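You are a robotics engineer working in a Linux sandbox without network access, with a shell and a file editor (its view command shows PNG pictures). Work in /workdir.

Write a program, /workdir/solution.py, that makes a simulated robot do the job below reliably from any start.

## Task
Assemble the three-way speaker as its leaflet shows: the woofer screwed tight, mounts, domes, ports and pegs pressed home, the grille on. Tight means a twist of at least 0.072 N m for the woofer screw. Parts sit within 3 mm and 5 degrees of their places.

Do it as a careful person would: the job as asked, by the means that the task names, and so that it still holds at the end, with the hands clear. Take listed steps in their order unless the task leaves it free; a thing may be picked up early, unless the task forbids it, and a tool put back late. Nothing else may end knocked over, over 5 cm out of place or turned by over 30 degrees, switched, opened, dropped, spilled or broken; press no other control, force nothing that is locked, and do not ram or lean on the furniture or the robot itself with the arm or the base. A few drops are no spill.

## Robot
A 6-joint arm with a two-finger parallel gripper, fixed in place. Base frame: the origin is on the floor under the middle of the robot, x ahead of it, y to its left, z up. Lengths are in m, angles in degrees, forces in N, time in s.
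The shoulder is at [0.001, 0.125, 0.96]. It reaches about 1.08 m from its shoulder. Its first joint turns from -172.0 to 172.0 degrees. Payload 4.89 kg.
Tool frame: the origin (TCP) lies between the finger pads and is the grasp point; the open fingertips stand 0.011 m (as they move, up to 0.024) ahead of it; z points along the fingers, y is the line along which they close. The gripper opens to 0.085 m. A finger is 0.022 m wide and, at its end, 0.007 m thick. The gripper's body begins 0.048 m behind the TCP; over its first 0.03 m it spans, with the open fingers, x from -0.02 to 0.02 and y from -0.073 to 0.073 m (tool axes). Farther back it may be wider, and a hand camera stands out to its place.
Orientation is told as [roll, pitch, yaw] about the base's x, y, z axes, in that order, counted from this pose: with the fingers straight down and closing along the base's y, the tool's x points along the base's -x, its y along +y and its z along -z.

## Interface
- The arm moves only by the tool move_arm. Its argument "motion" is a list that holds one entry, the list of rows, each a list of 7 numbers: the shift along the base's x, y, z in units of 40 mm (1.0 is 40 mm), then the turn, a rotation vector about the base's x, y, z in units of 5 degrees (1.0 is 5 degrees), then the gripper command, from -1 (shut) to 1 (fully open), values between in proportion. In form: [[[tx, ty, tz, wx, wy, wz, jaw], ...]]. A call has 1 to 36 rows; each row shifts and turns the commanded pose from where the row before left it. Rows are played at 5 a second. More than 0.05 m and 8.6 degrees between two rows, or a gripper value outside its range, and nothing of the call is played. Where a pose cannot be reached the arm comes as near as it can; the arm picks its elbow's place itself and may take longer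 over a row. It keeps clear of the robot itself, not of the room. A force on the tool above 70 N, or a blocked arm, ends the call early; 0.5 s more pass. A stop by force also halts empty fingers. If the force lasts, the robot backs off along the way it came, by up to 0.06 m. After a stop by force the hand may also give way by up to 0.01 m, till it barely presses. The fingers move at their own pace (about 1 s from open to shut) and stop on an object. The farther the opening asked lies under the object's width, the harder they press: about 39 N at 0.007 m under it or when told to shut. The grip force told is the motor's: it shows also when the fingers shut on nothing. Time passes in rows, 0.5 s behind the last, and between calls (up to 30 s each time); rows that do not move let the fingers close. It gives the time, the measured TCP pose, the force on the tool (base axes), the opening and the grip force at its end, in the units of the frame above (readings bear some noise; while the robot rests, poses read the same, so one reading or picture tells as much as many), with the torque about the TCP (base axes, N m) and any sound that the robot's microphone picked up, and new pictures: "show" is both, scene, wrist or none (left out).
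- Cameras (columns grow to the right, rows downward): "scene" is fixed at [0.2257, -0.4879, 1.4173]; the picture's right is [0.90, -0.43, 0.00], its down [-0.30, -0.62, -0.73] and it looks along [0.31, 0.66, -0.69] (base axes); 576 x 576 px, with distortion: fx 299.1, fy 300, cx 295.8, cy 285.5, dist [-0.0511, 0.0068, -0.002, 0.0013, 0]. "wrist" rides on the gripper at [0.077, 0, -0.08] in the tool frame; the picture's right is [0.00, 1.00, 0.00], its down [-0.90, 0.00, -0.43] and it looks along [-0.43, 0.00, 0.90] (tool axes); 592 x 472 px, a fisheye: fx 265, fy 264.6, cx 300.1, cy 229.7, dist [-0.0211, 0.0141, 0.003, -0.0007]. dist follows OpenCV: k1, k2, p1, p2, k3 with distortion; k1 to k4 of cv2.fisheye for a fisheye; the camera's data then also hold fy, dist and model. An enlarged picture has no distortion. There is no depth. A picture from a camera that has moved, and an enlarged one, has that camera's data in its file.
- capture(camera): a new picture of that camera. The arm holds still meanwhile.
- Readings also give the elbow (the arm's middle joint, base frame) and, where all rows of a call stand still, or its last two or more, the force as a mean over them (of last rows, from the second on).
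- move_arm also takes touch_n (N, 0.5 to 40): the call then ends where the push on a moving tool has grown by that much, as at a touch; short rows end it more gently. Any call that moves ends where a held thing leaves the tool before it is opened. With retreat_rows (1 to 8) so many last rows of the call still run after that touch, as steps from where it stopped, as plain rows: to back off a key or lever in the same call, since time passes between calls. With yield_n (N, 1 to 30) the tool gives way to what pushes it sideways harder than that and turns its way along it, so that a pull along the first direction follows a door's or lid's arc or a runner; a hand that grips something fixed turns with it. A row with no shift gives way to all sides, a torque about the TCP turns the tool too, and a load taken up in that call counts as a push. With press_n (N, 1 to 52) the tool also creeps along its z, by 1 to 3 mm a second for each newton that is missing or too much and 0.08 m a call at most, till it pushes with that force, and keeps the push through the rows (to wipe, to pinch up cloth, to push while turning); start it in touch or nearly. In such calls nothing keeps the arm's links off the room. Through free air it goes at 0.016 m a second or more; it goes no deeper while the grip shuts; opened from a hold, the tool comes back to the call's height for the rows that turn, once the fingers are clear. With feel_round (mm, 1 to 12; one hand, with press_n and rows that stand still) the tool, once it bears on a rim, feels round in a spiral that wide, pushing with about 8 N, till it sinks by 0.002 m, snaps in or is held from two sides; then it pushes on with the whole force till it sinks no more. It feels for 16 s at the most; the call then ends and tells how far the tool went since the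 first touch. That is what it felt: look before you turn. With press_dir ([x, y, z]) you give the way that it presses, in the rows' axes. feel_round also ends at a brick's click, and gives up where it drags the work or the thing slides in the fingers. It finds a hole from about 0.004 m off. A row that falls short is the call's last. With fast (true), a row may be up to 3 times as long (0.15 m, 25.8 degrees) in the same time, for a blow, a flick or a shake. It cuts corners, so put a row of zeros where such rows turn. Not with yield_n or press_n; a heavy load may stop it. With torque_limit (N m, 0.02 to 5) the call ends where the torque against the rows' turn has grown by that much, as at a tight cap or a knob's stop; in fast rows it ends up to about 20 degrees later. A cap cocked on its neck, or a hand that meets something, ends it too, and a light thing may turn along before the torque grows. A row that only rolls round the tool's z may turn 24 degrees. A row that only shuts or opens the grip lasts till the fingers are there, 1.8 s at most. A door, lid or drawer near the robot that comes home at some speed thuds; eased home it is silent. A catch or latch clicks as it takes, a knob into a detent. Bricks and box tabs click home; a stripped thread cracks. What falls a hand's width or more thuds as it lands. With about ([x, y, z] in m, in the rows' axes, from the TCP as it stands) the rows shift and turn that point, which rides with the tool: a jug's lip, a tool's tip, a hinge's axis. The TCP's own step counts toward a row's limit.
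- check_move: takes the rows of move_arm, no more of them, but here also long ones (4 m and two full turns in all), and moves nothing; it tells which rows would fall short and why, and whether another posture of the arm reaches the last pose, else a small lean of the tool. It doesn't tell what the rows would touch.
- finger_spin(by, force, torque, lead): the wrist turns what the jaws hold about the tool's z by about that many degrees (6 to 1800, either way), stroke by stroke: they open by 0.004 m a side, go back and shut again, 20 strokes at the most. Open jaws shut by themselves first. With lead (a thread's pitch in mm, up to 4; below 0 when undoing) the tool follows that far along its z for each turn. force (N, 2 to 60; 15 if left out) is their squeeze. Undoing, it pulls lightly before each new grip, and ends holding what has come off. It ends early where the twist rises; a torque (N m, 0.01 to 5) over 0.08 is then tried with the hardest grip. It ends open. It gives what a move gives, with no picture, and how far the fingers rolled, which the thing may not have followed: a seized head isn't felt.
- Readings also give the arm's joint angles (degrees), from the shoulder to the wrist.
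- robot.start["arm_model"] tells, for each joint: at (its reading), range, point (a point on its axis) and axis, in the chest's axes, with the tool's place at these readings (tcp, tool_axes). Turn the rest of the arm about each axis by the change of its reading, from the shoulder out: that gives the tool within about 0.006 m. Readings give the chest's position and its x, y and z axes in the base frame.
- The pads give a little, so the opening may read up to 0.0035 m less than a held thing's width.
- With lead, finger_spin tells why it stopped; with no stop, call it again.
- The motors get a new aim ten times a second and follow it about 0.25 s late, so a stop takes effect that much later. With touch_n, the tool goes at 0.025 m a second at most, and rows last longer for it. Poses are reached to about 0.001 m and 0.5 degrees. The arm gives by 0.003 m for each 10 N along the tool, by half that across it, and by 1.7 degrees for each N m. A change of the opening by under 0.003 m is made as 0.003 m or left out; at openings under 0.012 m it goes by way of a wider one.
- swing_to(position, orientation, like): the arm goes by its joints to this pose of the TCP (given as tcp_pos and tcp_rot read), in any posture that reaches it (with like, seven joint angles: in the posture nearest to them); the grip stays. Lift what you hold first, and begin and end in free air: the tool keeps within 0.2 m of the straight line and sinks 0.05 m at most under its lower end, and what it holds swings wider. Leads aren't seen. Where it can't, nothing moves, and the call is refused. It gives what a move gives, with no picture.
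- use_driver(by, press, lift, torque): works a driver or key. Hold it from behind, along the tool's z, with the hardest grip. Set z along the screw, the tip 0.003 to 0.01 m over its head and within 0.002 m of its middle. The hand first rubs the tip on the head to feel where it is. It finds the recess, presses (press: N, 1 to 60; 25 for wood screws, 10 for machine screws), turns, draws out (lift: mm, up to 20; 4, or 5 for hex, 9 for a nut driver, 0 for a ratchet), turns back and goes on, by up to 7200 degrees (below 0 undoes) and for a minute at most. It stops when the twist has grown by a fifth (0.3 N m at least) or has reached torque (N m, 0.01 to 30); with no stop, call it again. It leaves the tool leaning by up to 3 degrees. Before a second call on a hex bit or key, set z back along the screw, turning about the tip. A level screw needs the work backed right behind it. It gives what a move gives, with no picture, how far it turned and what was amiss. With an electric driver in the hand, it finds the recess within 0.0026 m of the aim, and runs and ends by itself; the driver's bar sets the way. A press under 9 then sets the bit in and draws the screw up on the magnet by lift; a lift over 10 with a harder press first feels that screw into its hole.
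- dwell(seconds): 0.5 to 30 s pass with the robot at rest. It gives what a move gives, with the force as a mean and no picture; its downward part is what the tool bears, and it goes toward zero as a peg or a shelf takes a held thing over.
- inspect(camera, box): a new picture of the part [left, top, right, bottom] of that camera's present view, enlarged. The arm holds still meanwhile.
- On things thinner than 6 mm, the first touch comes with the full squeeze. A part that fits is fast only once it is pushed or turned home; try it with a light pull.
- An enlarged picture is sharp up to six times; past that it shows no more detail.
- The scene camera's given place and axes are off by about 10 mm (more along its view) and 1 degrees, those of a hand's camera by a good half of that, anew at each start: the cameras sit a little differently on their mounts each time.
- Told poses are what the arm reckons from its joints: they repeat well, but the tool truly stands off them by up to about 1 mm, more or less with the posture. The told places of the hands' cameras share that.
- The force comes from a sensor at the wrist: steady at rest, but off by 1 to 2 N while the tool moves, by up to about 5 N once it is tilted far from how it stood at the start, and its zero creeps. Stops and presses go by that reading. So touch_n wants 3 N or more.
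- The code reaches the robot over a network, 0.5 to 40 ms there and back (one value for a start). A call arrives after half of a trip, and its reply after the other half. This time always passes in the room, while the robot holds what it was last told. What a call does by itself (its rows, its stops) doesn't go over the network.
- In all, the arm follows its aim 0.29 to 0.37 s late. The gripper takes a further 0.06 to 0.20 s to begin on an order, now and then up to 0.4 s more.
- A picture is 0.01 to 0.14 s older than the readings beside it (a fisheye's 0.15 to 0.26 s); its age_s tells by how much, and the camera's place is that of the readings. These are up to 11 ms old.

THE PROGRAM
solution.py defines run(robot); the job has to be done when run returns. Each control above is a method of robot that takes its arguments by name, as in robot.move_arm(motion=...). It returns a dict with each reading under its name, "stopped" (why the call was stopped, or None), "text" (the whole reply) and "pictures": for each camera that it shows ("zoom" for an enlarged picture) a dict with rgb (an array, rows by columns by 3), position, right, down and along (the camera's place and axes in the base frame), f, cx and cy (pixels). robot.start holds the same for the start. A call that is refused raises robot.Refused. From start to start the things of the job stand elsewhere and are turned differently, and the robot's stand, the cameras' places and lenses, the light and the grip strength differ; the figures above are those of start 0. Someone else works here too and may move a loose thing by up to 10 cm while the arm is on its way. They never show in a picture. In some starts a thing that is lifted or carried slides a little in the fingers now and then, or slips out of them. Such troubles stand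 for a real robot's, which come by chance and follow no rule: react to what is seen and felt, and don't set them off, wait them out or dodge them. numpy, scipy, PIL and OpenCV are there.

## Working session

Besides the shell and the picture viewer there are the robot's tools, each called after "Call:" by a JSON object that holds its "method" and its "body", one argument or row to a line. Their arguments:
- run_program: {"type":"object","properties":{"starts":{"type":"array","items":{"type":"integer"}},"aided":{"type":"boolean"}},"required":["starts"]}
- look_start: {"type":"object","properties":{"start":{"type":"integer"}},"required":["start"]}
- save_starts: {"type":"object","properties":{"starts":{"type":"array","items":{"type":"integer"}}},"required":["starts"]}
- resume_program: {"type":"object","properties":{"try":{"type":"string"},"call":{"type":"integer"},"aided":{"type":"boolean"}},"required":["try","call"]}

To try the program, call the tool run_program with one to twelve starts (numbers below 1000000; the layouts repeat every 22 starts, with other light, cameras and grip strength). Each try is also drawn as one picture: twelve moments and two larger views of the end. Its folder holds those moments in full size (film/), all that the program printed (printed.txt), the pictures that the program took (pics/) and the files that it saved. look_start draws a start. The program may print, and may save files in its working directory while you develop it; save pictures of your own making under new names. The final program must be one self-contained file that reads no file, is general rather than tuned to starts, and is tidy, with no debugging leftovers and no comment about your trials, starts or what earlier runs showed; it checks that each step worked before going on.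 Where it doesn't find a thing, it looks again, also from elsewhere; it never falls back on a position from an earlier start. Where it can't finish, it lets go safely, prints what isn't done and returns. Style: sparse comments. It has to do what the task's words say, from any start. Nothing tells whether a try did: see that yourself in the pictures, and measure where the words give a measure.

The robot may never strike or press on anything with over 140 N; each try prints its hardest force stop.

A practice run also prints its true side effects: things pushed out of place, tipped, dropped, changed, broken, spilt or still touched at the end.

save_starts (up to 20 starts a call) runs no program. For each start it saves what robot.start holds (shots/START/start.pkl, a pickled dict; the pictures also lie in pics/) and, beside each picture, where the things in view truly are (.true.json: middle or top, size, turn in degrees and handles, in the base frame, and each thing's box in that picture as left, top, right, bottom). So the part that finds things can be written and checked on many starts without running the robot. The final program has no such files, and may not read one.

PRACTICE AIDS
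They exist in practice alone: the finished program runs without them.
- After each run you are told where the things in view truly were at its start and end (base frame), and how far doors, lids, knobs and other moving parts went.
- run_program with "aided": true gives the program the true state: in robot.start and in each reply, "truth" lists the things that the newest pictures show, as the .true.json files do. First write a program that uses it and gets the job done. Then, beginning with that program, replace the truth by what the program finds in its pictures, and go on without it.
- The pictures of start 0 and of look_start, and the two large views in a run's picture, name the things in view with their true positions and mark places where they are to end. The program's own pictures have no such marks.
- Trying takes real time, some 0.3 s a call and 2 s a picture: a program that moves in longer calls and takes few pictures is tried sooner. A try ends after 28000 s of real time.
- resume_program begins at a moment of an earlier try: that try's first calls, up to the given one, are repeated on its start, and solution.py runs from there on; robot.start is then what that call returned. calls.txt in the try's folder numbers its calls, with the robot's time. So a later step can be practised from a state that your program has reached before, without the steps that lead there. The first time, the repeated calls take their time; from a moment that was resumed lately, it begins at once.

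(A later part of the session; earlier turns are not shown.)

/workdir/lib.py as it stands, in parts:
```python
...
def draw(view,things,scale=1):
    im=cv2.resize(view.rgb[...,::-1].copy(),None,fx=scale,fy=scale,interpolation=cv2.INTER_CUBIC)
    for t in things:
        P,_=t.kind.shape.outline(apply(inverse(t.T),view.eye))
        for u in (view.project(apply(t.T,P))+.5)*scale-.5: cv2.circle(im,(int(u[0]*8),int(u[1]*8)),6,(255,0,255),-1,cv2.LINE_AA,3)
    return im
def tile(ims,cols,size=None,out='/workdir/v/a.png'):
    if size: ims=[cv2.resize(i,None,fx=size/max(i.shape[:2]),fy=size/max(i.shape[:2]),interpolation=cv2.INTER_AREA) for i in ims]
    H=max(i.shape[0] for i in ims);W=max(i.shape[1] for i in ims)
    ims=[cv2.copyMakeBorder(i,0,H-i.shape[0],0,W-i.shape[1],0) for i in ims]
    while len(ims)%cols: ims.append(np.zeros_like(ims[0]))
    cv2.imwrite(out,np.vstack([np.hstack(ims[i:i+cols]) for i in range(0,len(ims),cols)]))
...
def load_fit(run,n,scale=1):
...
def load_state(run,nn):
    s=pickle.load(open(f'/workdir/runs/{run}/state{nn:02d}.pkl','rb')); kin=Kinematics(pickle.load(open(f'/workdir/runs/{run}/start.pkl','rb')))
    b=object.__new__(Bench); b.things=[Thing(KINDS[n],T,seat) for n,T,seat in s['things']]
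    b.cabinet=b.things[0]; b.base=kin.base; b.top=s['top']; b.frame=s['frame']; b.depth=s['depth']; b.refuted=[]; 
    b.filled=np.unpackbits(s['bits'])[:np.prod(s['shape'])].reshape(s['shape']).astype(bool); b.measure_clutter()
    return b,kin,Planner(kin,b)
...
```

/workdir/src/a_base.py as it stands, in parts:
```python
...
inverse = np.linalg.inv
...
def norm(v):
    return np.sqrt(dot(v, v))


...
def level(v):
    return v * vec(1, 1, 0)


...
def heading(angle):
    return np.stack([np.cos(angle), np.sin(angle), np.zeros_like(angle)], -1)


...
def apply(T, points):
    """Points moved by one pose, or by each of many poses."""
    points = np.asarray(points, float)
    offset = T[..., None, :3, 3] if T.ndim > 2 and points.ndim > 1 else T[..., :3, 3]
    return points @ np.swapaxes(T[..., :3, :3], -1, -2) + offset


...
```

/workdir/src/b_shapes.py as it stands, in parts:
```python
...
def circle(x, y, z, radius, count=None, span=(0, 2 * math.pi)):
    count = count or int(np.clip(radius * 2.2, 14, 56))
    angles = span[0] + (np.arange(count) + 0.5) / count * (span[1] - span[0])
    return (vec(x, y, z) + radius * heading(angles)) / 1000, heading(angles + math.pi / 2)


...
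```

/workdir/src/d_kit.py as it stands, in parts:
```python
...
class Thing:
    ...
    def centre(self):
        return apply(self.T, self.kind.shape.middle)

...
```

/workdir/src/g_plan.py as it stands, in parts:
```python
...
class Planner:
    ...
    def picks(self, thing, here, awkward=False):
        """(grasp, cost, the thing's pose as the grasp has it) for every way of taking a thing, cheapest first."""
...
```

Call:
{"method": "run_program", "body": {
  "starts": [110,111,113,114,118,119]
}}

```text
start 110: the program ran to its end; ended at 1963 s after 725 calls; force stops 0; side effects: none; picture: runs/046_start110/film.png
truly, at the start (base frame, m): three-way cabinet middle [0.761, 0.528, 0.758], turned 45.0 degrees; square woofer middle [0.876, 0.364, 0.753], turned -53.0 degrees; slatted grille middle [0.513, 0.739, 0.725], turned -26.0 degrees; woofer screw middle [0.667, 0.192, 0.723], turned 125.0 degrees; woofer screw middle [0.789, 0.311, 0.723], turned -38.0 degrees; woofer screw middle [0.706, 0.343, 0.723], turned -33.0 degrees; midrange mount middle [0.521, 0.38, 0.74], turned -158.0 degrees; dome midrange middle [0.834, 0.237, 0.739], turned -73.0 degrees; tweeter mount middle [0.692, 0.255, 0.735], turned -67.0 degrees; dome tweeter middle [0.788, 0.08, 0.734], turned 165.0 degrees; bass port middle [0.604, 0.266, 0.736], turned 62.0 degrees; bass port middle [0.947, 0.056, 0.736], turned -11.0 degrees; grille peg middle [0.539, 0.661, 0.737], turned 7.0 degrees; grille peg middle [0.575, 0.703, 0.736], turned 64.0 degrees; grille peg middle [0.598, 0.727, 0.737], turned 115.0 degrees; grille peg middle [0.485, 0.648, 0.732], turned -92.0 degrees
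truly, at the end (base frame, m): three-way cabinet middle [0.761, 0.528, 0.758], turned 45.0 degrees; square woofer middle [0.717, 0.484, 0.785], turned -45.0 degrees; slatted grille middle [0.513, 0.739, 0.725], turned -26.0 degrees; midrange mount middle [0.521, 0.38, 0.74], turned -158.0 degrees; dome midrange middle [0.834, 0.237, 0.739], turned -73.0 degrees; tweeter mount middle [0.692, 0.255, 0.735], turned -67.0 degrees; dome tweeter middle [0.788, 0.08, 0.734], turned 165.0 degrees; bass port middle [0.604, 0.266, 0.736], turned 62.0 degrees; bass port middle [0.947, 0.056, 0.736], turned -11.0 degrees; grille peg middle [0.539, 0.661, 0.737], turned 7.0 degrees; grille peg middle [0.575, 0.703, 0.736], turned 64.0 degrees; grille peg middle [0.598, 0.727, 0.737], turned 115.0 degrees; grille peg middle [0.485, 0.648, 0.732], turned -92.0 degrees; leaflet middle [0.959, 0.692, 0.853], turned -45.0 degrees
truly, parts that move: way bar (green end pushed in: it drives in; red: o slides from -5 (shut) to 5 (open) mm: 5 at the start, 5 to 5 on the way, 5 at the end; electric cross screwdriver shaft turns from 0 (shut) to 360 (open) degrees: 0 at the start, 0 to 0 on the way, 0 at the end
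rehearsed drop of screw; trying again
rehearsed drop of screw; trying again
the screw cannot be got at; trying again
the screw cannot be got at; trying again
the screw cannot be got at; trying again
no loose screw was found; trying again
the screw cannot be got at; trying again
no loose screw was found
Not done: screw 4 set in, screw 1 tight, screw 2 tight, screw 3 tight, screw 4 tight, midrange mount home, tweeter mount home, midrange dome home, tweeter dome home, port 1 home, port 2 home, peg 1 home, peg 2 home, peg 3 home, peg 4 home, grille home

start 111: the program ran to its end; ended at 2159 s after 745 calls; force stops 0; side effects: none; picture: runs/046_start111/film.png
truly, at the start (base frame, m): three-way cabinet middle [0.752, 0.473, 0.758], turned 137.0 degrees; square woofer middle [1.019, 0.371, 0.753], turned 147.0 degrees; slatted grille middle [0.511, 0.683, 0.725], turned -41.0 degrees; midrange mount middle [0.548, 0.387, 0.74], turned 99.0 degrees; dome midrange middle [0.946, 0.244, 0.739], turned -128.0 degrees; tweeter mount middle [0.663, 0.355, 0.735], turned -49.0 degrees; dome tweeter middle [0.875, 0.086, 0.734], turned -113.0 degrees; bass port middle [0.619, 0.242, 0.736], turned 142.0 degrees; bass port middle [0.848, 0.285, 0.736], turned 117.0 degrees; grille peg middle [0.516, 0.679, 0.737], turned -155.0 degrees; grille peg middle [0.584, 0.704, 0.737], turned -146.0 degrees; grille peg middle [0.615, 0.392, 0.727], turned -149.0 degrees; grille peg middle [0.651, 0.291, 0.727], turned 68.0 degrees; screw block middle [0.788, 0.166, 0.73], turned -45.0 degrees
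truly, at the end (base frame, m): three-way cabinet middle [0.751, 0.474, 0.758], turned 137.0 degrees; square woofer middle [0.797, 0.432, 0.785], turned 137.0 degrees; slatted grille middle [0.511, 0.683, 0.725], turned -41.0 degrees; woofer screw middle [0.777, 0.433, 0.799], turned 125.0 degrees; midrange mount middle [0.548, 0.387, 0.74], turned 99.0 degrees; dome midrange middle [0.946, 0.244, 0.739], turned -128.0 degrees; tweeter mount middle [0.663, 0.355, 0.735], turned -49.0 degrees; dome tweeter middle [0.875, 0.086, 0.734], turned -113.0 degrees; bass port middle [0.619, 0.242, 0.736], turned 142.0 degrees; bass port middle [0.848, 0.285, 0.736], turned 117.0 degrees; grille peg middle [0.516, 0.679, 0.737], turned -155.0 degrees; grille peg middle [0.584, 0.704, 0.737], turned -146.0 degrees; grille peg middle [0.615, 0.392, 0.727], turned -149.0 degrees; grille peg middle [0.651, 0.291, 0.727], turned 68.0 degrees; leaflet middle [0.895, 0.7, 0.853], turned -36.0 degrees; screw block middle [0.788, 0.166, 0.73], turned -45.0 degrees
truly, parts that move: way bar (green end pushed in: it drives in; red: o slides from -5 (shut) to 5 (open) mm: 5 at the start, 5 to 5 on the way, 5 at the end; electric cross screwdriver shaft turns from 0 (shut) to 360 (open) degrees: 0 at the start, 0 to 0 on the way, 0 at the end
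rehearsed drop of screw; trying again
rehearsed drop of screw; trying again
the screw cannot be got at; trying again
the screw cannot be got at; trying again
the screw could not be taken where it was; trying again
rehearsed drop of screw; trying again
the screw cannot be got at; trying again
the screw cannot be got at; trying again
the screw cannot be got at; trying again
the screw cannot be got at; trying again
the screw cannot be got at; trying again
no loose screw was found; trying again
no loose screw was found
Not done: screw 4 set in, screw 1 tight, screw 2 tight, screw 3 tight, screw 4 tight, midrange mount home, tweeter mount home, midrange dome home, tweeter dome home, port 1 home, port 2 home, peg 1 home, peg 2 home, peg 3 home, peg 4 home, grille home

start 113: the program ran to its end; ended at 1740 s after 813 calls; force stops 0; side effects: none; picture: runs/046_start113/film.png
truly, at the start (base frame, m): three-way cabinet middle [0.795, 0.421, 0.758], turned 133.0 degrees; square woofer middle [0.884, 0.203, 0.753], turned -121.0 degrees; slatted grille middle [0.551, 0.661, 0.725], turned -42.0 degrees; midrange mount middle [0.593, 0.325, 0.74], turned 132.0 degrees; dome midrange middle [0.683, 0.087, 0.739], turned 180.0 degrees; tweeter mount middle [0.507, 0.292, 0.735], turned 112.0 degrees; dome tweeter middle [0.676, 0.225, 0.734], turned -58.0 degrees; bass port middle [0.595, 0.194, 0.736], turned -67.0 degrees; bass port middle [0.626, 0.26, 0.736], turned -138.0 degrees; grille peg middle [0.57, 0.434, 0.727], turned -25.0 degrees; grille peg middle [0.695, 0.321, 0.727], turned 104.0 degrees; grille peg middle [0.303, 0.465, 0.727], turned 37.0 degrees; peg block middle [0.458, 0.453, 0.73], turned -20.0 degrees; black terminal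 nut middle [0.276, 0.742, 0.73], turned -45.0 degrees; red terminal nut middle [0.226, 0.792, 0.73], turned -45.0 degrees; red terminal nut middle [0.323, 0.801, 0.73], turned -45.0 degrees
truly, at the end (base frame, m): three-way cabinet middle [0.795, 0.421, 0.758], turned 132.0 degrees; square woofer middle [0.836, 0.375, 0.785], turned -138.0 degrees; slatted grille middle [0.795, 0.421, 0.831], turned -48.0 degrees; woofer screw middle [0.784, 0.378, 0.794], turned 147.0 degrees; woofer screw middle [0.839, 0.427, 0.794], turned -144.0 degrees; midrange mount middle [0.779, 0.439, 0.782], turned 113.0 degrees; dome midrange middle [0.779, 0.439, 0.795], turned 175.0 degrees; tweeter mount middle [0.728, 0.495, 0.787], turned 123.0 degrees; dome tweeter middle [0.728, 0.495, 0.8], turned -46.0 degrees; bass port middle [0.786, 0.504, 0.778], turned -122.0 degrees; bass port middle [0.713, 0.439, 0.778], turned -106.0 degrees; grille peg middle [0.76, 0.559, 0.812], turned 87.0 degrees; grille peg middle [0.662, 0.471, 0.812], turned -63.0 degrees; leaflet middle [0.982, 0.581, 0.853], turned -49.0 degrees; electric cross screwdriver middle [0.994, 0.128, 0.879], turned 54.0 degrees; cross screwdriver middle [1.042, 0.196, 0.821], turned 54.0 degrees
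rehearsed drop of screw; trying again
rehearsed drop of screw; trying again
the screw is not tight; trying again
rehearsed drop of midrange dome; trying again
stopped in row 4: the held thing left the tool; trying again
rehearsed drop of peg; trying again
rehearsed drop of grille; trying again
The speaker is assembled.

start 114: the program ran to its end; ended at 2047 s after 761 calls; force stops 0; side effects: none; picture: runs/046_start114/film.png
truly, at the start (base frame, m): three-way cabinet middle [0.799, 0.458, 0.758], turned 146.0 degrees; square woofer middle [1.031, 0.345, 0.753], turned -77.0 degrees; slatted grille middle [0.534, 0.685, 0.725], turned -47.0 degrees; midrange mount middle [0.571, 0.382, 0.74], turned 26.0 degrees; dome midrange middle [0.855, 0.226, 0.739], turned -54.0 degrees; tweeter mount middle [0.661, 0.334, 0.735], turned -34.0 degrees; dome tweeter middle [0.928, 0.135, 0.734], turned 100.0 degrees; bass port middle [0.599, 0.272, 0.736], turned 32.0 degrees; bass port middle [0.935, 0.033, 0.736], turned -95.0 degrees; grille peg middle [0.551, 0.552, 0.737], turned -122.0 degrees; grille peg middle [0.529, 0.5, 0.727], turned -133.0 degrees; grille peg middle [0.655, 0.193, 0.727], turned 112.0 degrees; grille peg middle [0.716, 0.269, 0.727], turned -172.0 degrees; peg block middle [0.434, 0.543, 0.73], turned -47.0 degrees
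truly, at the end (base frame, m): three-way cabinet middle [0.798, 0.459, 0.758], turned 145.0 degrees; square woofer middle [0.849, 0.424, 0.785], turned -35.0 degrees; slatted grille middle [0.534, 0.685, 0.725], turned -47.0 degrees; woofer screw middle [0.797, 0.415, 0.799], turned 164.0 degrees; midrange mount middle [0.571, 0.382, 0.74], turned 26.0 degrees; dome midrange middle [0.855, 0.226, 0.739], turned -54.0 degrees; tweeter mount middle [0.661, 0.334, 0.735], turned -34.0 degrees; dome tweeter middle [0.928, 0.135, 0.734], turned 100.0 degrees; bass port middle [0.599, 0.272, 0.736], turned 32.0 degrees; bass port middle [0.935, 0.033, 0.736], turned -95.0 degrees; grille peg middle [0.551, 0.552, 0.737], turned -122.0 degrees; grille peg middle [0.529, 0.5, 0.727], turned -133.0 degrees; grille peg middle [0.655, 0.193, 0.727], turned 112.0 degrees; grille peg middle [0.716, 0.269, 0.727], turned -172.0 degrees; leaflet middle [1.006, 0.636, 0.853], turned -46.0 degrees; screw block middle [0.824, 0.131, 0.73], turned -45.0 degrees
truly, parts that move: way bar (green end pushed in: it drives in; red: o slides from -5 (shut) to 5 (open) mm: 5 at the start, 5 to 5 on the way, 5 at the end; electric cross screwdriver shaft turns from 0 (shut) to 360 (open) degrees: 0 at the start, 0 to 0 on the way, 0 at the end
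the screw is not where it was; trying again
rehearsed drop of screw; trying again
rehearsed drop of screw; trying again
the screw cannot be got at; trying again
the screw cannot be got at; trying again
the screw cannot be got at; trying again
the screw cannot be got at; trying again
the screw cannot be got at; trying again
the screw cannot be got at; trying again
the screw is not where it was; trying again
the screw cannot be got at; trying again
no loose screw was found; trying again
no loose screw was found
Not done: screw 4 set in, screw 1 tight, screw 2 tight, screw 3 tight, screw 4 tight, midrange mount home, tweeter mount home, midrange dome home, tweeter dome home, port 1 home, port 2 home, peg 1 home, peg 2 home, peg 3 home, peg 4 home, grille home

start 118: the program ran to its end; ended at 1883 s after 823 calls; force stops 0; side effects: none; picture: runs/046_start118/film.png
truly, at the start (base frame, m): three-way cabinet middle [0.741, 0.428, 0.758], turned -44.0 degrees; square woofer middle [0.887, 0.265, 0.753], turned -22.0 degrees; slatted grille middle [0.48, 0.694, 0.725], turned -36.0 degrees; woofer screw middle [0.499, 0.33, 0.723], turned -124.0 degrees; midrange mount middle [0.573, 0.387, 0.74], turned -100.0 degrees; dome midrange middle [0.66, 0.203, 0.739], turned -131.0 degrees; tweeter mount middle [0.401, 0.397, 0.735], turned 159.0 degrees; dome tweeter middle [0.905, 0.1, 0.734], turned 105.0 degrees; bass port middle [0.62, 0.292, 0.736], turned -32.0 degrees; bass port middle [0.716, 0.258, 0.736], turned 158.0 degrees; grille peg middle [0.505, 0.706, 0.736], turned 9.0 degrees; grille peg middle [0.682, 0.634, 0.727], turned -114.0 degrees; grille peg middle [0.573, 0.587, 0.737], turned -5.0 degrees; grille peg middle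 [0.575, 0.628, 0.737], turned -111.0 degrees; screw block middle [0.753, 0.131, 0.73], turned -45.0 degrees; peg block middle [0.389, 0.502, 0.73], turned -45.0 degrees
truly, at the end (base frame, m): three-way cabinet middle [0.736, 0.426, 0.758], turned -45.0 degrees; square woofer middle [0.692, 0.47, 0.785], turned -45.0 degrees; slatted grille middle [0.737, 0.426, 0.831], turned -45.0 degrees; midrange mount middle [0.753, 0.409, 0.782], turned -9.0 degrees; dome midrange middle [0.753, 0.409, 0.795], turned -9.0 degrees; tweeter mount middle [0.807, 0.356, 0.787], turned 136.0 degrees; dome tweeter middle [0.807, 0.356, 0.8], turned 121.0 degrees; bass port middle [0.819, 0.413, 0.778], turned -173.0 degrees; bass port middle [0.75, 0.344, 0.778], turned -119.0 degrees; grille peg middle [0.779, 0.291, 0.812], turned 166.0 degrees; leaflet middle [0.861, 0.674, 0.853], turned -45.0 degrees; electric cross screwdriver middle [1.007, 0.177, 0.879], turned 16.0 degrees; screw block middle [0.755, 0.126, 0.73], turned -44.0 degrees
truly, parts that move: way bar (green end pushed in: it drives in; red: o slides from -5 (shut) to 5 (open) mm: 5 at the start, 5 to 5 on the way, 5 at the end; electric cross screwdriver shaft turns from 0 (shut) to 360 (open) degrees: 0 at the start, 0 to 0 on the way, 0 at the end
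rehearsed drop of screw; trying again
rehearsed drop of midrange mount; trying again
rehearsed drop of midrange mount; trying again
rehearsed drop of tweeter mount; trying again
the tweeter mount was not gripped; trying again
rehearsed drop of midrange dome; trying again
the port is not where it was; trying again
rehearsed drop of port; trying again
The speaker is assembled.

start 119: the program ran to its end; ended at 749 s after 339 calls; force stops 0; side effects: none; picture: runs/046_start119/film.png
truly, at the start (base frame, m): three-way cabinet middle [0.742, 0.389, 0.758], turned -45.0 degrees; square woofer middle [1.028, 0.299, 0.753], turned -51.0 degrees; slatted grille middle [0.54, 0.617, 0.725], turned -40.0 degrees; midrange mount middle [0.579, 0.244, 0.74], turned -114.0 degrees; dome midrange middle [0.931, 0.38, 0.739], turned 131.0 degrees; tweeter mount middle [0.668, 0.167, 0.735], turned 29.0 degrees; dome tweeter middle [0.909, 0.152, 0.734], turned 50.0 degrees; bass port middle [0.646, 0.294, 0.736], turned -128.0 degrees; bass port middle [0.918, -0.017, 0.736], turned -102.0 degrees; grille peg middle [0.447, 0.537, 0.727], turned 124.0 degrees; grille peg middle [0.634, 0.667, 0.729], turned -17.0 degrees; grille peg middle [0.384, 0.42, 0.727], turned 98.0 degrees; grille peg middle [0.382, 0.583, 0.727], turned 79.0 degrees; peg block middle [0.424, 0.467, 0.73], turned -45.0 degrees
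truly, at the end (base frame, m): three-way cabinet middle [0.742, 0.389, 0.758], turned -45.0 degrees; square woofer middle [1.084, 0.255, 0.759], turned -47.0 degrees; slatted grille middle [0.54, 0.617, 0.725], turned -40.0 degrees; woofer screw middle [0.892, 0.063, 0.723], turned -49.0 degrees; woofer screw middle [0.856, 0.181, 0.723], turned -162.0 degrees; midrange mount middle [0.579, 0.244, 0.74], turned -114.0 degrees; dome midrange middle [0.931, 0.38, 0.739], turned 131.0 degrees; tweeter mount middle [0.668, 0.167, 0.735], turned 29.0 degrees; dome tweeter middle [0.909, 0.152, 0.734], turned 50.0 degrees; bass port middle [0.646, 0.294, 0.736], turned -128.0 degrees; bass port middle [0.918, -0.017, 0.736], turned -102.0 degrees; grille peg middle [0.447, 0.537, 0.727], turned 124.0 degrees; grille peg middle [0.634, 0.667, 0.729], turned -17.0 degrees; grille peg middle [0.384, 0.42, 0.727], turned 98.0 degrees; grille peg middle [0.382, 0.583, 0.727], turned 79.0 degrees; electric cross screwdriver middle [1.018, 0.106, 0.879], turned 9.0 degrees
truly, parts that move: way bar (green end pushed in: it drives in; red: o slides from -5 (shut) to 5 (open) mm: 5 at the start, 5 to 5 on the way, 5 at the end; electric cross screwdriver shaft turns from 0 (shut) to 360 (open) degrees: 0 at the start, 0 to 0 on the way, 0 at the end
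rehearsed drop of woofer; trying again
no loose woofer was found; trying again
no loose woofer was found; trying again
no loose woofer was found
Not done: woofer seated, screw 1 set in, screw 2 set in, screw 3 set in, screw 4 set in, screw 1 tight, screw 2 tight, screw 3 tight, screw 4 tight, midrange mount home, tweeter mount home, midrange dome home, tweeter dome home, port 1 home, port 2 home, peg 1 home, peg 2 home, peg 3 home, peg 4 home, grille home
```

```bash
cd /workdir; for s in 110 111 114; do echo == $s; grep -n "DROPPED\|TROUBLE\|anyhow\|=====" runs/046_start$s/log.txt | cut -c1-185 | tail -n +5 | head -24; done; echo; grep  "DROPPED\|TROUBLE\|anyhow\|=====\|plan" runs/046_start119/log.txt | cut -c1-185
```

```text
== 110
118: 221.6   436 TROUBLE rehearsed drop of screw
121: 238.2   475    #15 anyhow screw q 0.43 d [0. 0. 0.] rot [0. 0. 0.] axis [0.12 0.24 0.96] at [-281.76   89.16   11.15] evidence 0.1604793 mat 0.4062
122: 256.4   516    #16 anyhow screw q 0.76 d [0. 0. 0.] rot [0. 0. 0.] axis [0.   0.01 1.  ] at [-83.88  34.86  90.63] evidence 0.786231 mat 0
132: 293.9   560 ===== screw 3 set in
139: 338.5   608 DROPPED screw 0.4374 10 27 [0.66 0.45 0.9 ] [-0.13  0.01  0.19] thud
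140: 340.9   609 TROUBLE rehearsed drop of screw
148: 358.8   656    #24 anyhow screw q 0.17 d [0. 0. 0.] rot [0. 0. 0.] axis [ 0.31 -0.56 -0.77] at [-29.11 176.84   7.95] evidence 0.15355119 mat 0.1765
149: 380.9   692    #25 anyhow screw q 0.3 d [0. 0. 0.] rot [0. 0. 0.] axis [-0.04  0.93 -0.38] at [-255.82 -134.09   28.18] evidence 0.2885403 mat 0.4062
150: 403.9   723    #26 anyhow screw q 0.55 d [0. 0. 0.] rot [0. 0. 0.] axis [-0.7   0.71  0.14] at [-149.88   49.45    4.02] evidence 0.39869282 mat 0.5893
167: 479.6   810 ===== screw 4 set in
170: 491.3   831 TROUBLE the screw cannot be got at
176: 511.1   859    #38 anyhow screw q 0.35 d [0. 0. 0.] rot [0. 0. 0.] axis [ 0.22 -0.26 -0.94] at [-272.29  -73.32   17.2 ] evidence 0.14113289 mat 0.5625
177: 530.4   881    #39 anyhow screw q 0.22 d [0. 0. 0.] rot [0. 0. 0.] axis [0.36 0.23 0.9 ] at [-46.95 195.63  15.83] evidence 0.3757734 mat 0.1875
178: 549.2   906    #40 anyhow screw q 0.59 d [0. 0. 0.] rot [0. 0. 0.] axis [-0.71  0.7   0.14] at [-149.71   49.1     3.74] evidence 0.39328977 mat 0.6371
181: 571.0   928 TROUBLE the screw cannot be got at
189: 588.7   957    #43 anyhow screw q 0.31 d [0. 0. 0.] rot [0. 0. 0.] axis [0.07 0.   1.  ] at [-25.25  36.75  79.1 ] evidence 0.2082353 mat 0
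190: 607.5   980    #44 anyhow screw q 0.28 d [0. 0. 0.] rot [0. 0. 0.] axis [0.89 0.43 0.16] at [-268.71   90.08   36.04] evidence 0.1671024 mat 0.437
191: 623.3  1002    #45 anyhow screw q 0.34 d [0. 0. 0.] rot [0. 0. 0.] axis [ 0.28  0.96 -0.06] at [-131.88   62.55   74.08] evidence 0.30989107 mat 0.7188
192: 641.6  1024    #46 anyhow screw q 0.28 d [0. 0. 0.] rot [0. 0. 0.] axis [0.89 0.39 0.23] at [-131.04  -63.43   75.38] evidence 0.3209586 mat 0.75
193: 658.7  1055    #47 anyhow screw q 0.18 d [0. 0. 0.] rot [0. 0. 0.] axis [-0.3  -0.43  0.85] at [ -3.31 -20.75  85.18] evidence 0.43716773 mat 0
197: 685.5  1088    #48 anyhow screw q 0.29 d [0. 0. 0.] rot [0. 0. 0.] axis [ 0.58 -0.37  0.73] at [ 14.3  248.24  18.1 ] evidence 0.2692375 mat 0.2336
198: 709.6  1110    #49 anyhow screw q 0.33 d [0. 0. 0.] rot [0. 0. 0.] axis [-0.21 -0.45 -0.87] at [-265.42   42.31   13.15] evidence 0.14596951 mat 0.3914
206: 743.3  1160    #50 anyhow screw q 0.14 d [0. 0. 0.] rot [0. 0. 0.] axis [ 0.92 -0.38  0.14] at [-36.48 248.07  13.74] evidence 0.18108931 mat 1
207: 758.4  1184    #51 anyhow screw q 0.16 d [0. 0. 0.] rot [0. 0. 0.] axis [-0.09  0.16  0.98] at [  5.28 219.99  16.32] evidence 0.37629628 mat 0.1875
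== 111
108: 181.4   357    #9 anyhow screw q 0.24 d [0. 0. 0.] rot [0. 0. 0.] axis [ 0.04 -0.3  -0.95] at [-36.02 270.55  18.55] evidence 0.32888892 mat 0.4853
109: 199.3   395    #10 anyhow screw q 0.2 d [0. 0. 0.] rot [0. 0. 0.] axis [ 0.03 -0.03 -1.  ] at [-137.22   68.5    82.48] evidence 0.34348583 mat 0.3125
110: 220.5   444    #11 anyhow screw q 0.62 d [0. 0. 0.] rot [0. 0. 0.] axis [0.82 0.39 0.42] at [-99.54  48.81  82.02] evidence 0.62549025 mat 1
114: 259.8   483 DROPPED screw 0.6646 11 22 [0.75 0.41 0.87] [-0.04  0.05  0.15] None
115: 262.1   485 TROUBLE rehearsed drop of screw
117: 276.5   520    #13 anyhow screw q 0.83 d [0. 0. 0.] rot [0. 0. 0.] axis [-0.99 -0.07  0.14] at [-46.69  13.71  79.66] evidence 0.49734208 mat 1
134: 347.4   600 ===== screw 2 set in
154: 409.7   680 ===== screw 3 set in
157: 431.2   742 TROUBLE the screw cannot be got at
159: 456.5   775    #29 anyhow screw q 0.27 d [0. 0. 0.] rot [0. 0. 0.] axis [ 0.02 -0.03  1.  ] at [-98.63  38.27  79.62] evidence 0.21376906 mat 0
160: 477.4   807    #30 anyhow screw q 0.73 d [0. 0. 0.] rot [0. 0. 0.] axis [-0.99 -0.08  0.14] at [-46.55  13.69  79.66] evidence 0.49694994 mat 1
163: 510.4   856 TROUBLE the screw cannot be got at
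165: 534.7   883    #33 anyhow screw q 0.33 d [0. 0. 0.] rot [0. 0. 0.] axis [ 0.76 -0.64  0.14] at [-162.14 -196.05    3.87] evidence 0.80631804 mat 0.4545
166: 559.4   915    #34 anyhow screw q 0.31 d [0. 0. 0.] rot [0. 0. 0.] axis [-0.81  0.59 -0.01] at [  -6.39 -174.31    7.33] evidence 0.8912418 mat 0.433
167: 586.7   945    #35 anyhow screw q 0.28 d [0. 0. 0.] rot [0. 0. 0.] axis [ 0.81 -0.59 -0.02] at [ 115.05 -160.54    7.67] evidence 0.8897603 mat 0.4375
170: 606.9   967 TROUBLE the screw could not be taken where it was
183: 700.0  1044 DROPPED screw 0.3613 9 30 [0.84 0.4  0.9 ] [-0.11 -0.01  0.18] thud
184: 702.4  1045 TROUBLE rehearsed drop of screw
187: 717.1  1068    #42 anyhow screw q 0.29 d [0. 0. 0.] rot [0. 0. 0.] axis [0.7  0.42 0.57] at [-178.43   65.92   18.16] evidence 0.18732026 mat 0.4203
188: 734.6  1101    #43 anyhow screw q 0.58 d [0. 0. 0.] rot [0. 0. 0.] axis [0.58 0.74 0.34] at [-67.77 -36.    82.7 ] evidence 0.6943791 mat 1
202: 812.3  1174 ===== screw 4 set in
207: 833.9  1215    #51 anyhow screw q 0.69 d [0. 0. 0.] rot [0. 0. 0.] axis [-0.99 -0.08  0.14] at [-46.12  12.84  79.66] evidence 0.5087582 mat 1
210: 866.0  1273 TROUBLE the screw cannot be got at
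215: 892.4  1307    #54 anyhow screw q 0.34 d [0. 0. 0.] rot [0. 0. 0.] axis [0.43 0.59 0.68] at [100.01 183.73  31.45] evidence 0.17681918 mat 0.132
== 114
126: 195.6   426    #16 anyhow screw q 0.49 d [0. 0. 0.] rot [0. 0. 0.] axis [-0.97 -0.19  0.14] at [-150.74   93.92    3.43] evidence 0.4229194 mat 1
141: 255.4   504 ===== screw 3 set in
149: 306.5   572 DROPPED screw 0.6883 18 31 [0.89 0.43 0.95] [-0.09 -0.03  0.23] thud
150: 308.9   574 TROUBLE rehearsed drop of screw
152: 327.8   613    #27 anyhow screw q 0.53 d [0. 0. 0.] rot [0. 0. 0.] axis [0.33 0.93 0.14] at [-115.67 -110.22    4.13] evidence 0.44884533 mat 1
156: 363.3   647 DROPPED screw 0.2266 5 26 [0.82 0.32 0.86] [-0.09  0.11  0.14] thud
157: 365.9   648 TROUBLE rehearsed drop of screw
159: 381.2   685    #29 anyhow screw q 0.64 d [0. 0. 0.] rot [0. 0. 0.] axis [-0.93 -0.35  0.14] at [-142.97   88.56    4.13] evidence 0.43333334 mat 0.8415
162: 399.6   704 TROUBLE the screw cannot be got at
165: 416.6   738    #32 anyhow screw q 0.5 d [0. 0. 0.] rot [0. 0. 0.] axis [0.34 0.93 0.14] at [-115.87 -110.13    4.13] evidence 0.43416122 mat 1
185: 496.2   834 ===== screw 4 set in
188: 506.9   850 TROUBLE the screw cannot be got at
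191: 525.8   878    #42 anyhow screw q 0.54 d [0. 0. 0.] rot [0. 0. 0.] axis [0.33 0.93 0.14] at [-115.38 -109.72    4.04] evidence 0.40849674 mat 1
194: 541.6   894 TROUBLE the screw cannot be got at
196: 556.3   917    #45 anyhow screw q 0.53 d [0. 0. 0.] rot [0. 0. 0.] axis [0.33 0.93 0.14] at [-115.26 -109.65    4.04] evidence 0.42300653 mat 1
199: 573.2   934 TROUBLE the screw cannot be got at
202: 589.2   962    #48 anyhow screw q 0.55 d [0. 0. 0.] rot [0. 0. 0.] axis [0.34 0.93 0.14] at [-115.45 -109.67    4.04] evidence 0.42705885 mat 1
205: 606.4   982 TROUBLE the screw cannot be got at
207: 625.9  1008    #51 anyhow screw q 0.26 d [0. 0. 0.] rot [0. 0. 0.] axis [ 0.81 -0.54 -0.21] at [  27.33 -186.9     6.46] evidence 0.89878 mat 0.375
208: 651.1  1031    #52 anyhow screw q 0.39 d [0. 0. 0.] rot [0. 0. 0.] axis [ 0.61 -0.78  0.14] at [-106.46 -159.47    4.04] evidence 0.6422222 mat 0.3835
209: 667.4  1059    #53 anyhow screw q 0.33 d [0. 0. 0.] rot [0. 0. 0.] axis [-0.47  0.83 -0.3 ] at [-128.21 -154.62    6.48] evidence 0.7941613 mat 0.375
217: 702.5  1101    #54 anyhow screw q 0.17 d [0. 0. 0.] rot [0. 0. 0.] axis [ 0.22  0.04 -0.98] at [-14.15 322.49   9.98] evidence 0.35150325 mat 0.4375
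218: 721.5  1127    #55 anyhow screw q 0.4 d [0. 0. 0.] rot [0. 0. 0.] axis [-0.49  0.87 -0.  ] at [ 51.69 249.6   15.99] evidence 0.13973856 mat 0.2875
226: 760.6  1178    #56 anyhow screw q 0.3 d [0. 0. 0.] rot [0. 0. 0.] axis [ 0.97 -0.11  0.21] at [-336.69  258.27   23.43] evidence 0.15921569 mat 0.398

  99.8   243 ===== woofer seated
  99.8   244 plan woofer direct True cost 0.50/0.87 grasp 0.08 w 20/31 lean 30>30 r 1.01>0.77 z 751.4
 114.5   257 DROPPED woofer 0.1251 2 19 [0.91 0.38 0.9 ] [0.13 0.11 0.19] None
 117.8   261 TROUBLE rehearsed drop of woofer
 134.6   288    #2 anyhow woofer q 0.18 d [0. 0. 0.] rot [0. 0. 0.] axis [-0.11 -0.07  0.99] at [143.29 253.09  36.96] evidence 0.70692533 mat 0.4723
 148.9   315    #3 anyhow woofer q 0.22 d [0. 0. 0.] rot [0. 0. 0.] axis [0.1  0.17 0.98] at [135.66 218.87  55.32] evidence 0.517355 mat 0.5
 166.4   343    #4 anyhow woofer q 0.17 d [0. 0. 0.] rot [0. 0. 0.] axis [0.13 0.63 0.77] at [121.65 219.72  55.61] evidence 0.44968715 mat 0.4062
 231.3   446    #5 anyhow woofer q 0.14 d [0. 0. 0.] rot [0. 0. 0.] axis [ 0.07 -0.05  1.  ] at [432.4  341.53  41.9 ] evidence 0.6802253 mat 0.6145
 249.4   486    #6 anyhow woofer q 0.13 d [0. 0. 0.] rot [0. 0. 0.] axis [0.13 0.25 0.96] at [ 160.77 -294.24   44.24] evidence 0.96979564 mat 0.2812
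 267.0   521    #7 anyhow woofer q 0.08 d [0. 0. 0.] rot [0. 0. 0.] axis [-0. -0.  1.] at [   0.62 -303.02   34.96] evidence 0.82978725 mat 0.1973
 286.1   547    #8 anyhow woofer q 0.21 d [0. 0. 0.] rot [0. 0. 0.] axis [-0.13 -0.15  0.98] at [-35.1  231.76  40.86] evidence 0.9486858 mat 0.2373
 304.5   576    #9 anyhow woofer q 0.31 d [0. 0. 0.] rot [0. 0. 0.] axis [0.33 0.41 0.85] at [105.01 112.02  49.44] evidence 0.23120566 mat 0.4062
 322.5   610    #10 anyhow woofer q 0.18 d [0. 0. 0.] rot [0. 0. 0.] axis [-0.04 -0.02  1.  ] at [  8.09 238.75  43.15] evidence 0.66862744 mat 0.25
 350.3   652    #11 anyhow woofer q 0.25 d [0. 0. 0.] rot [0. 0. 0.] axis [-0.47 -0.14  0.87] at [686.36 166.57  56.6 ] evidence 0.8561953 mat 0.3438
 350.3   652 TROUBLE no loose woofer was found
 435.0   763    #12 anyhow woofer q 0.09 d [0. 0. 0.] rot [0. 0. 0.] axis [0. 0. 1.] at [ 342.2  -254.68   34.96] evidence 0.36424696 mat 0.5
 452.4   786    #13 anyhow woofer q 0.1 d [0. 0. 0.] rot [0. 0. 0.] axis [-0. -0.  1.] at [ 351.71 -309.85   34.96] evidence 0.85022944 mat 0.3125
 469.4   811    #14 anyhow woofer q 0.06 d [0. 0. 0.] rot [0. 0. 0.] axis [0.37 0.38 0.85] at [ 369.9  -316.69   14.29] evidence 0.59574467 mat 0.2812
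 487.0   832    #15 anyhow woofer q 0.05 d [0. 0. 0.] rot [0. 0. 0.] axis [0.27 0.28 0.92] at [ 209.39 -318.46    7.02] evidence 0.5201502 mat 0.3124
 505.8   859    #16 anyhow woofer q 0.28 d [0. 0. 0.] rot [0. 0. 0.] axis [0.64 0.64 0.44] at [ 514.83 -315.1    42.59] evidence 0.9574468 mat 0.3846
 525.5   880    #17 anyhow woofer q 0.14 d [0. 0. 0.] rot [0. 0. 0.] axis [ 0.3  -0.15  0.94] at [-56.76   1.44  73.9 ] evidence 0.15348352 mat 0
 541.0   902    #18 anyhow woofer q 0.17 d [0. 0. 0.] rot [0. 0. 0.] axis [ 0.17 -0.29  0.94] at [-56.61  -0.71  74.19] evidence 0.1460993 mat 0
 541.0   902 TROUBLE no loose woofer was found
 620.0   990    #19 anyhow woofer q 0.28 d [0. 0. 0.] rot [0. 0. 0.] axis [-0.62 -0.23  0.75] at [673.32 184.47  46.57] evidence 0.8368795 mat 0.3438
 638.7  1013    #20 anyhow woofer q 0.15 d [0. 0. 0.] rot [0. 0. 0.] axis [-0.51  0.01  0.86] at [-43.06  10.08  97.74] evidence 0.26378807 mat 0.08088
 661.2  1031    #21 anyhow woofer q 0.3 d [0. 0. 0.] rot [0. 0. 0.] axis [-0.62 -0.51  0.6 ] at [-660.08  184.58   57.41] evidence 0.900751 mat 0.4375
 677.8  1059    #22 anyhow woofer q 0.16 d [0. 0. 0.] rot [0. 0. 0.] axis [0.09 0.09 0.99] at [ -4.51  -3.2  112.42] evidence 0.16541511 mat 0.2188
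 696.1  1081    #23 anyhow woofer q 0.15 d [0. 0. 0.] rot [0. 0. 0.] axis [ 0.12 -0.33  0.93] at [-75.46  -8.71  81.21] evidence 0.15114728 mat 0.0625
 716.8  1104    #24 anyhow woofer q 0.22 d [0. 0. 0.] rot [0. 0. 0.] axis [-0.36  0.35  0.86] at [-214.46  222.99   54.16] evidence 0.9353359 mat 0.5
 733.1  1130    #25 anyhow woofer q 0.25 d [0. 0. 0.] rot [0. 0. 0.] axis [-0. -0.  1.] at [-631.24  197.79   34.96] evidence 0.78051734 mat 0.5312
 733.1  1130 TROUBLE no loose woofer was found
```

```bash
cd /workdir && export OMP_NUM_THREADS=1 OPENBLAS_NUM_THREADS=1 && cat >> lib.py <<'E'
def bench_map(b,th=None,half=.3,scale=9,marks=()):
    H=np.where(b.filled.any(-1),b.filled.shape[2]-np.argmax(b.filled[...,::-1],-1),0)
    im=cv2.applyColorMap((H.T[::-1]*4).astype(np.uint8),cv2.COLORMAP_JET); im=cv2.resize(im,None,fx=scale,fy=scale,interpolation=cv2.INTER_NEAREST)
    px=lambda P:[(int((p[0]+.5)*scale),int((H.shape[1]-p[1]-.5)*scale)) for p in (apply(inverse(b.frame),P)-b.ORIGIN)/b.CELL]
    for t in b.things:
        for p in px(t.skin): cv2.circle(im,p,1,(255,255,255) if t is not th else (0,0,255),-1)
    for r in (.6,.8,1.0):
        for p in px(level(b.base)+r*heading(np.arange(0,6.3,.02))): cv2.circle(im,p,1,(0,255,255),-1)
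    for p in px(np.array(marks).reshape(-1,3)): cv2.circle(im,p,3,(0,255,0),-1)
    x,y=px((th or b.cabinet).centre[None])[0]; n=int(half/b.CELL*scale)
    im=cv2.copyMakeBorder(im,n,n,n,n,0); return im[y:y+2*n,x:x+2*n]
def situation(run,nn,n):
    "bench as at fit n, clutter as at checkpoint nn"
    b,kin,pl=load_state(run,nn); d,b2,t,views=load_fit('runs/'+run,n); t.T=d['T']
    b.things=b2.things; b.cabinet=b.things[0]
    return b,kin,pl,t,d['tool'],views
E
grep -n "examine\|TROUBLE" runs/046_start110/log.txt | sed -n 8,16p | cut -c1-100;  grep -n "examine\|TROUBLE" runs/046_start114/log.txt | sed -n 8,22p | cut -c1-100; grep -n "examine\|TROUBLE" runs/046_start111/log.txt | sed -n 4,22p | cut -c1-100
```

```text
137: 327.6   597    #23 examine screw q 0.37 d [0.68 0.4  0.  ] rot [-0.    0.    0.66]
140: 340.9   609 TROUBLE rehearsed drop of screw
152: 428.3   745    #27 examine screw q 0.35 d [-0.32  0.48  0.  ] rot [0.   0.   8.67]
154: 436.5   768    #28 examine screw q 0.31 d [ 0.26 -0.16  0.  ] rot [-0.    0.    1.32]
157: 459.0   786    #29 examine screw q 0.41 d [0.65 0.31 0.  ] rot [-0.   -0.    3.29]
168: 485.9   819    #36 examine screw q 0.46 d [-0.21  0.02  0.  ] rot [ 0.    0.   -0.43]
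169: 491.3   825    #37 examine screw q 0.45 d [0.07 0.06 0.  ] rot [-0.   -0.   -0.33]
170: 491.3   831 TROUBLE the screw cannot be got at
179: 565.9   917    #41 examine screw q 0.45 d [ 0.03 -0.02  0.  ] rot [ 0.    0.   -0.26]
147: 293.8   560    #26 examine screw q 0.29 d [0.16 0.42 0.  ] rot [-0.   -0.   -1.12]
150: 308.9   574 TROUBLE rehearsed drop of screw
154: 352.6   639    #28 examine screw q 0.38 d [ 0.18 -0.17  0.  ] rot [ 0.   -0.   -0.45]
157: 365.9   648 TROUBLE rehearsed drop of screw
160: 395.7   696    #30 examine screw q 0.38 d [ 0.23 -0.19  0.  ] rot [0.   0.   1.05]
161: 399.6   700    #31 examine screw q 0.4 d [-0.1  -0.15  0.  ] rot [-0.    0.   -0.02]
162: 399.6   704 TROUBLE the screw cannot be got at
167: 443.5   777    #33 examine screw q 0.51 d [ 0.26 -0.49  0.  ] rot [ 0.  -0.  -1.4]
171: 470.2   801    #34 examine screw q 0.5 d [1.07 8.45 0.  ] rot [  0.     0.   -13.11]
173: 472.6   804    #35 examine screw q 0.49 d [0.13 0.03 0.  ] rot [ 0.    0.   -0.69]
186: 502.6   840    #40 examine screw q 0.37 d [ 0.28 -0.14  0.  ] rot [0.   0.   0.88]
187: 506.9   845    #41 examine screw q 0.36 d [-0.05  0.03  0.  ] rot [-0.   -0.    0.14]
188: 506.9   850 TROUBLE the screw cannot be got at
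192: 538.6   886    #43 examine screw q 0.37 d [ 0.4  -0.39  0.  ] rot [0.   0.   1.36]
193: 541.6   890    #44 examine screw q 0.39 d [-1.23  0.55  0.  ] rot [ 0.    0.   -2.68]
112: 248.1   470    #12 examine screw q 0.73 d [ 0.1   0.04 -0.21] rot [ 0.34 -0.7  -0.5 ]
115: 262.1   485 TROUBLE rehearsed drop of screw
119: 300.4   540    #14 examine screw q 0.31 d [0.4  0.74 0.  ] rot [-0.   -0.    0.71]
122: 323.9   565    #15 examine screw q 0.34 d [0.57 0.7  0.  ] rot [ 0.   -0.   -2.27]
136: 356.4   616    #20 examine screw q 0.34 d [0.31 0.16 0.  ] rot [-0.    0.    8.13]
138: 361.9   629    #21 examine screw q 0.34 d [-0.04  0.09  0.  ] rot [ 0.   -0.   -0.44]
142: 385.1   648    #22 examine screw q 0.4 d [1.41 0.81 0.  ] rot [ 0.   -0.    1.09]
155: 427.2   718    #27 examine screw q 0.64 d [-0.18  0.11 -0.41] rot [-0.07  0.97 -1.54]
156: 431.2   724    #28 examine screw q 0.59 d [-0.22 -0.02 -0.8 ] rot [-0.13  2.6  -0.77]
157: 431.2   742 TROUBLE the screw cannot be got at
161: 506.8   836    #31 examine screw q 0.61 d [ 0.04 -0.    0.3 ] rot [-0.09  2.24 -0.34]
162: 510.4   840    #32 examine screw q 0.6 d [-0.63  0.66 -1.12] rot [-0.83  5.04  3.5 ]
163: 510.4   856 TROUBLE the screw cannot be got at
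168: 602.3   954    #36 examine screw q 0.44 d [-0.33  0.67  0.  ] rot [  0.    -0.   171.24]
169: 606.9   960    #37 examine screw q 0.37 d [-0.93  0.24  0.  ] rot [-0.    0.   -1.24]
170: 606.9   967 TROUBLE the screw could not be taken where it was
172: 624.1   980    #38 examine screw q 0.41 d [ 0.01 -0.06  0.  ] rot [ 0.    0.   -0.09]
176: 659.0  1010    #39 examine screw q 0.38 d [3.88 8.43 0.  ] rot [  0.     0.   -18.17]
178: 668.1  1020    #40 examine screw q 0.35 d [ 0.27 -0.61  0.  ] rot [ 0.   -0.    2.45]
```

```bash
cd /workdir && export OMP_NUM_THREADS=1 OPENBLAS_NUM_THREADS=1 && cat > t86.py <<'E'
from lib import *
ims=[];ps=[]
for run,nn,n in (('046_start110',17,37),('046_start114',17,31),('046_start114',17,41),('046_start111',17,28)):
    b,kin,pl,t,A,views=situation(run,nn,n)
    ims.append(bench_map(b,t,.25,6)); ps.append(cv2.resize(draw(views[0],[t]),ims[-1].shape[:2]))
    print(run,n,norm(level(t.centre-b.base)),len(pl.picks(t,A,True)))
tile(ims+ps,4)
E
python3 t86.py
```

```text
046_start110 37 0.7218266995492552 0
046_start114 31 1.019736633278884 0
046_start114 41 1.0199526195872328 0
046_start111 28 0.8368019304165353 0
```

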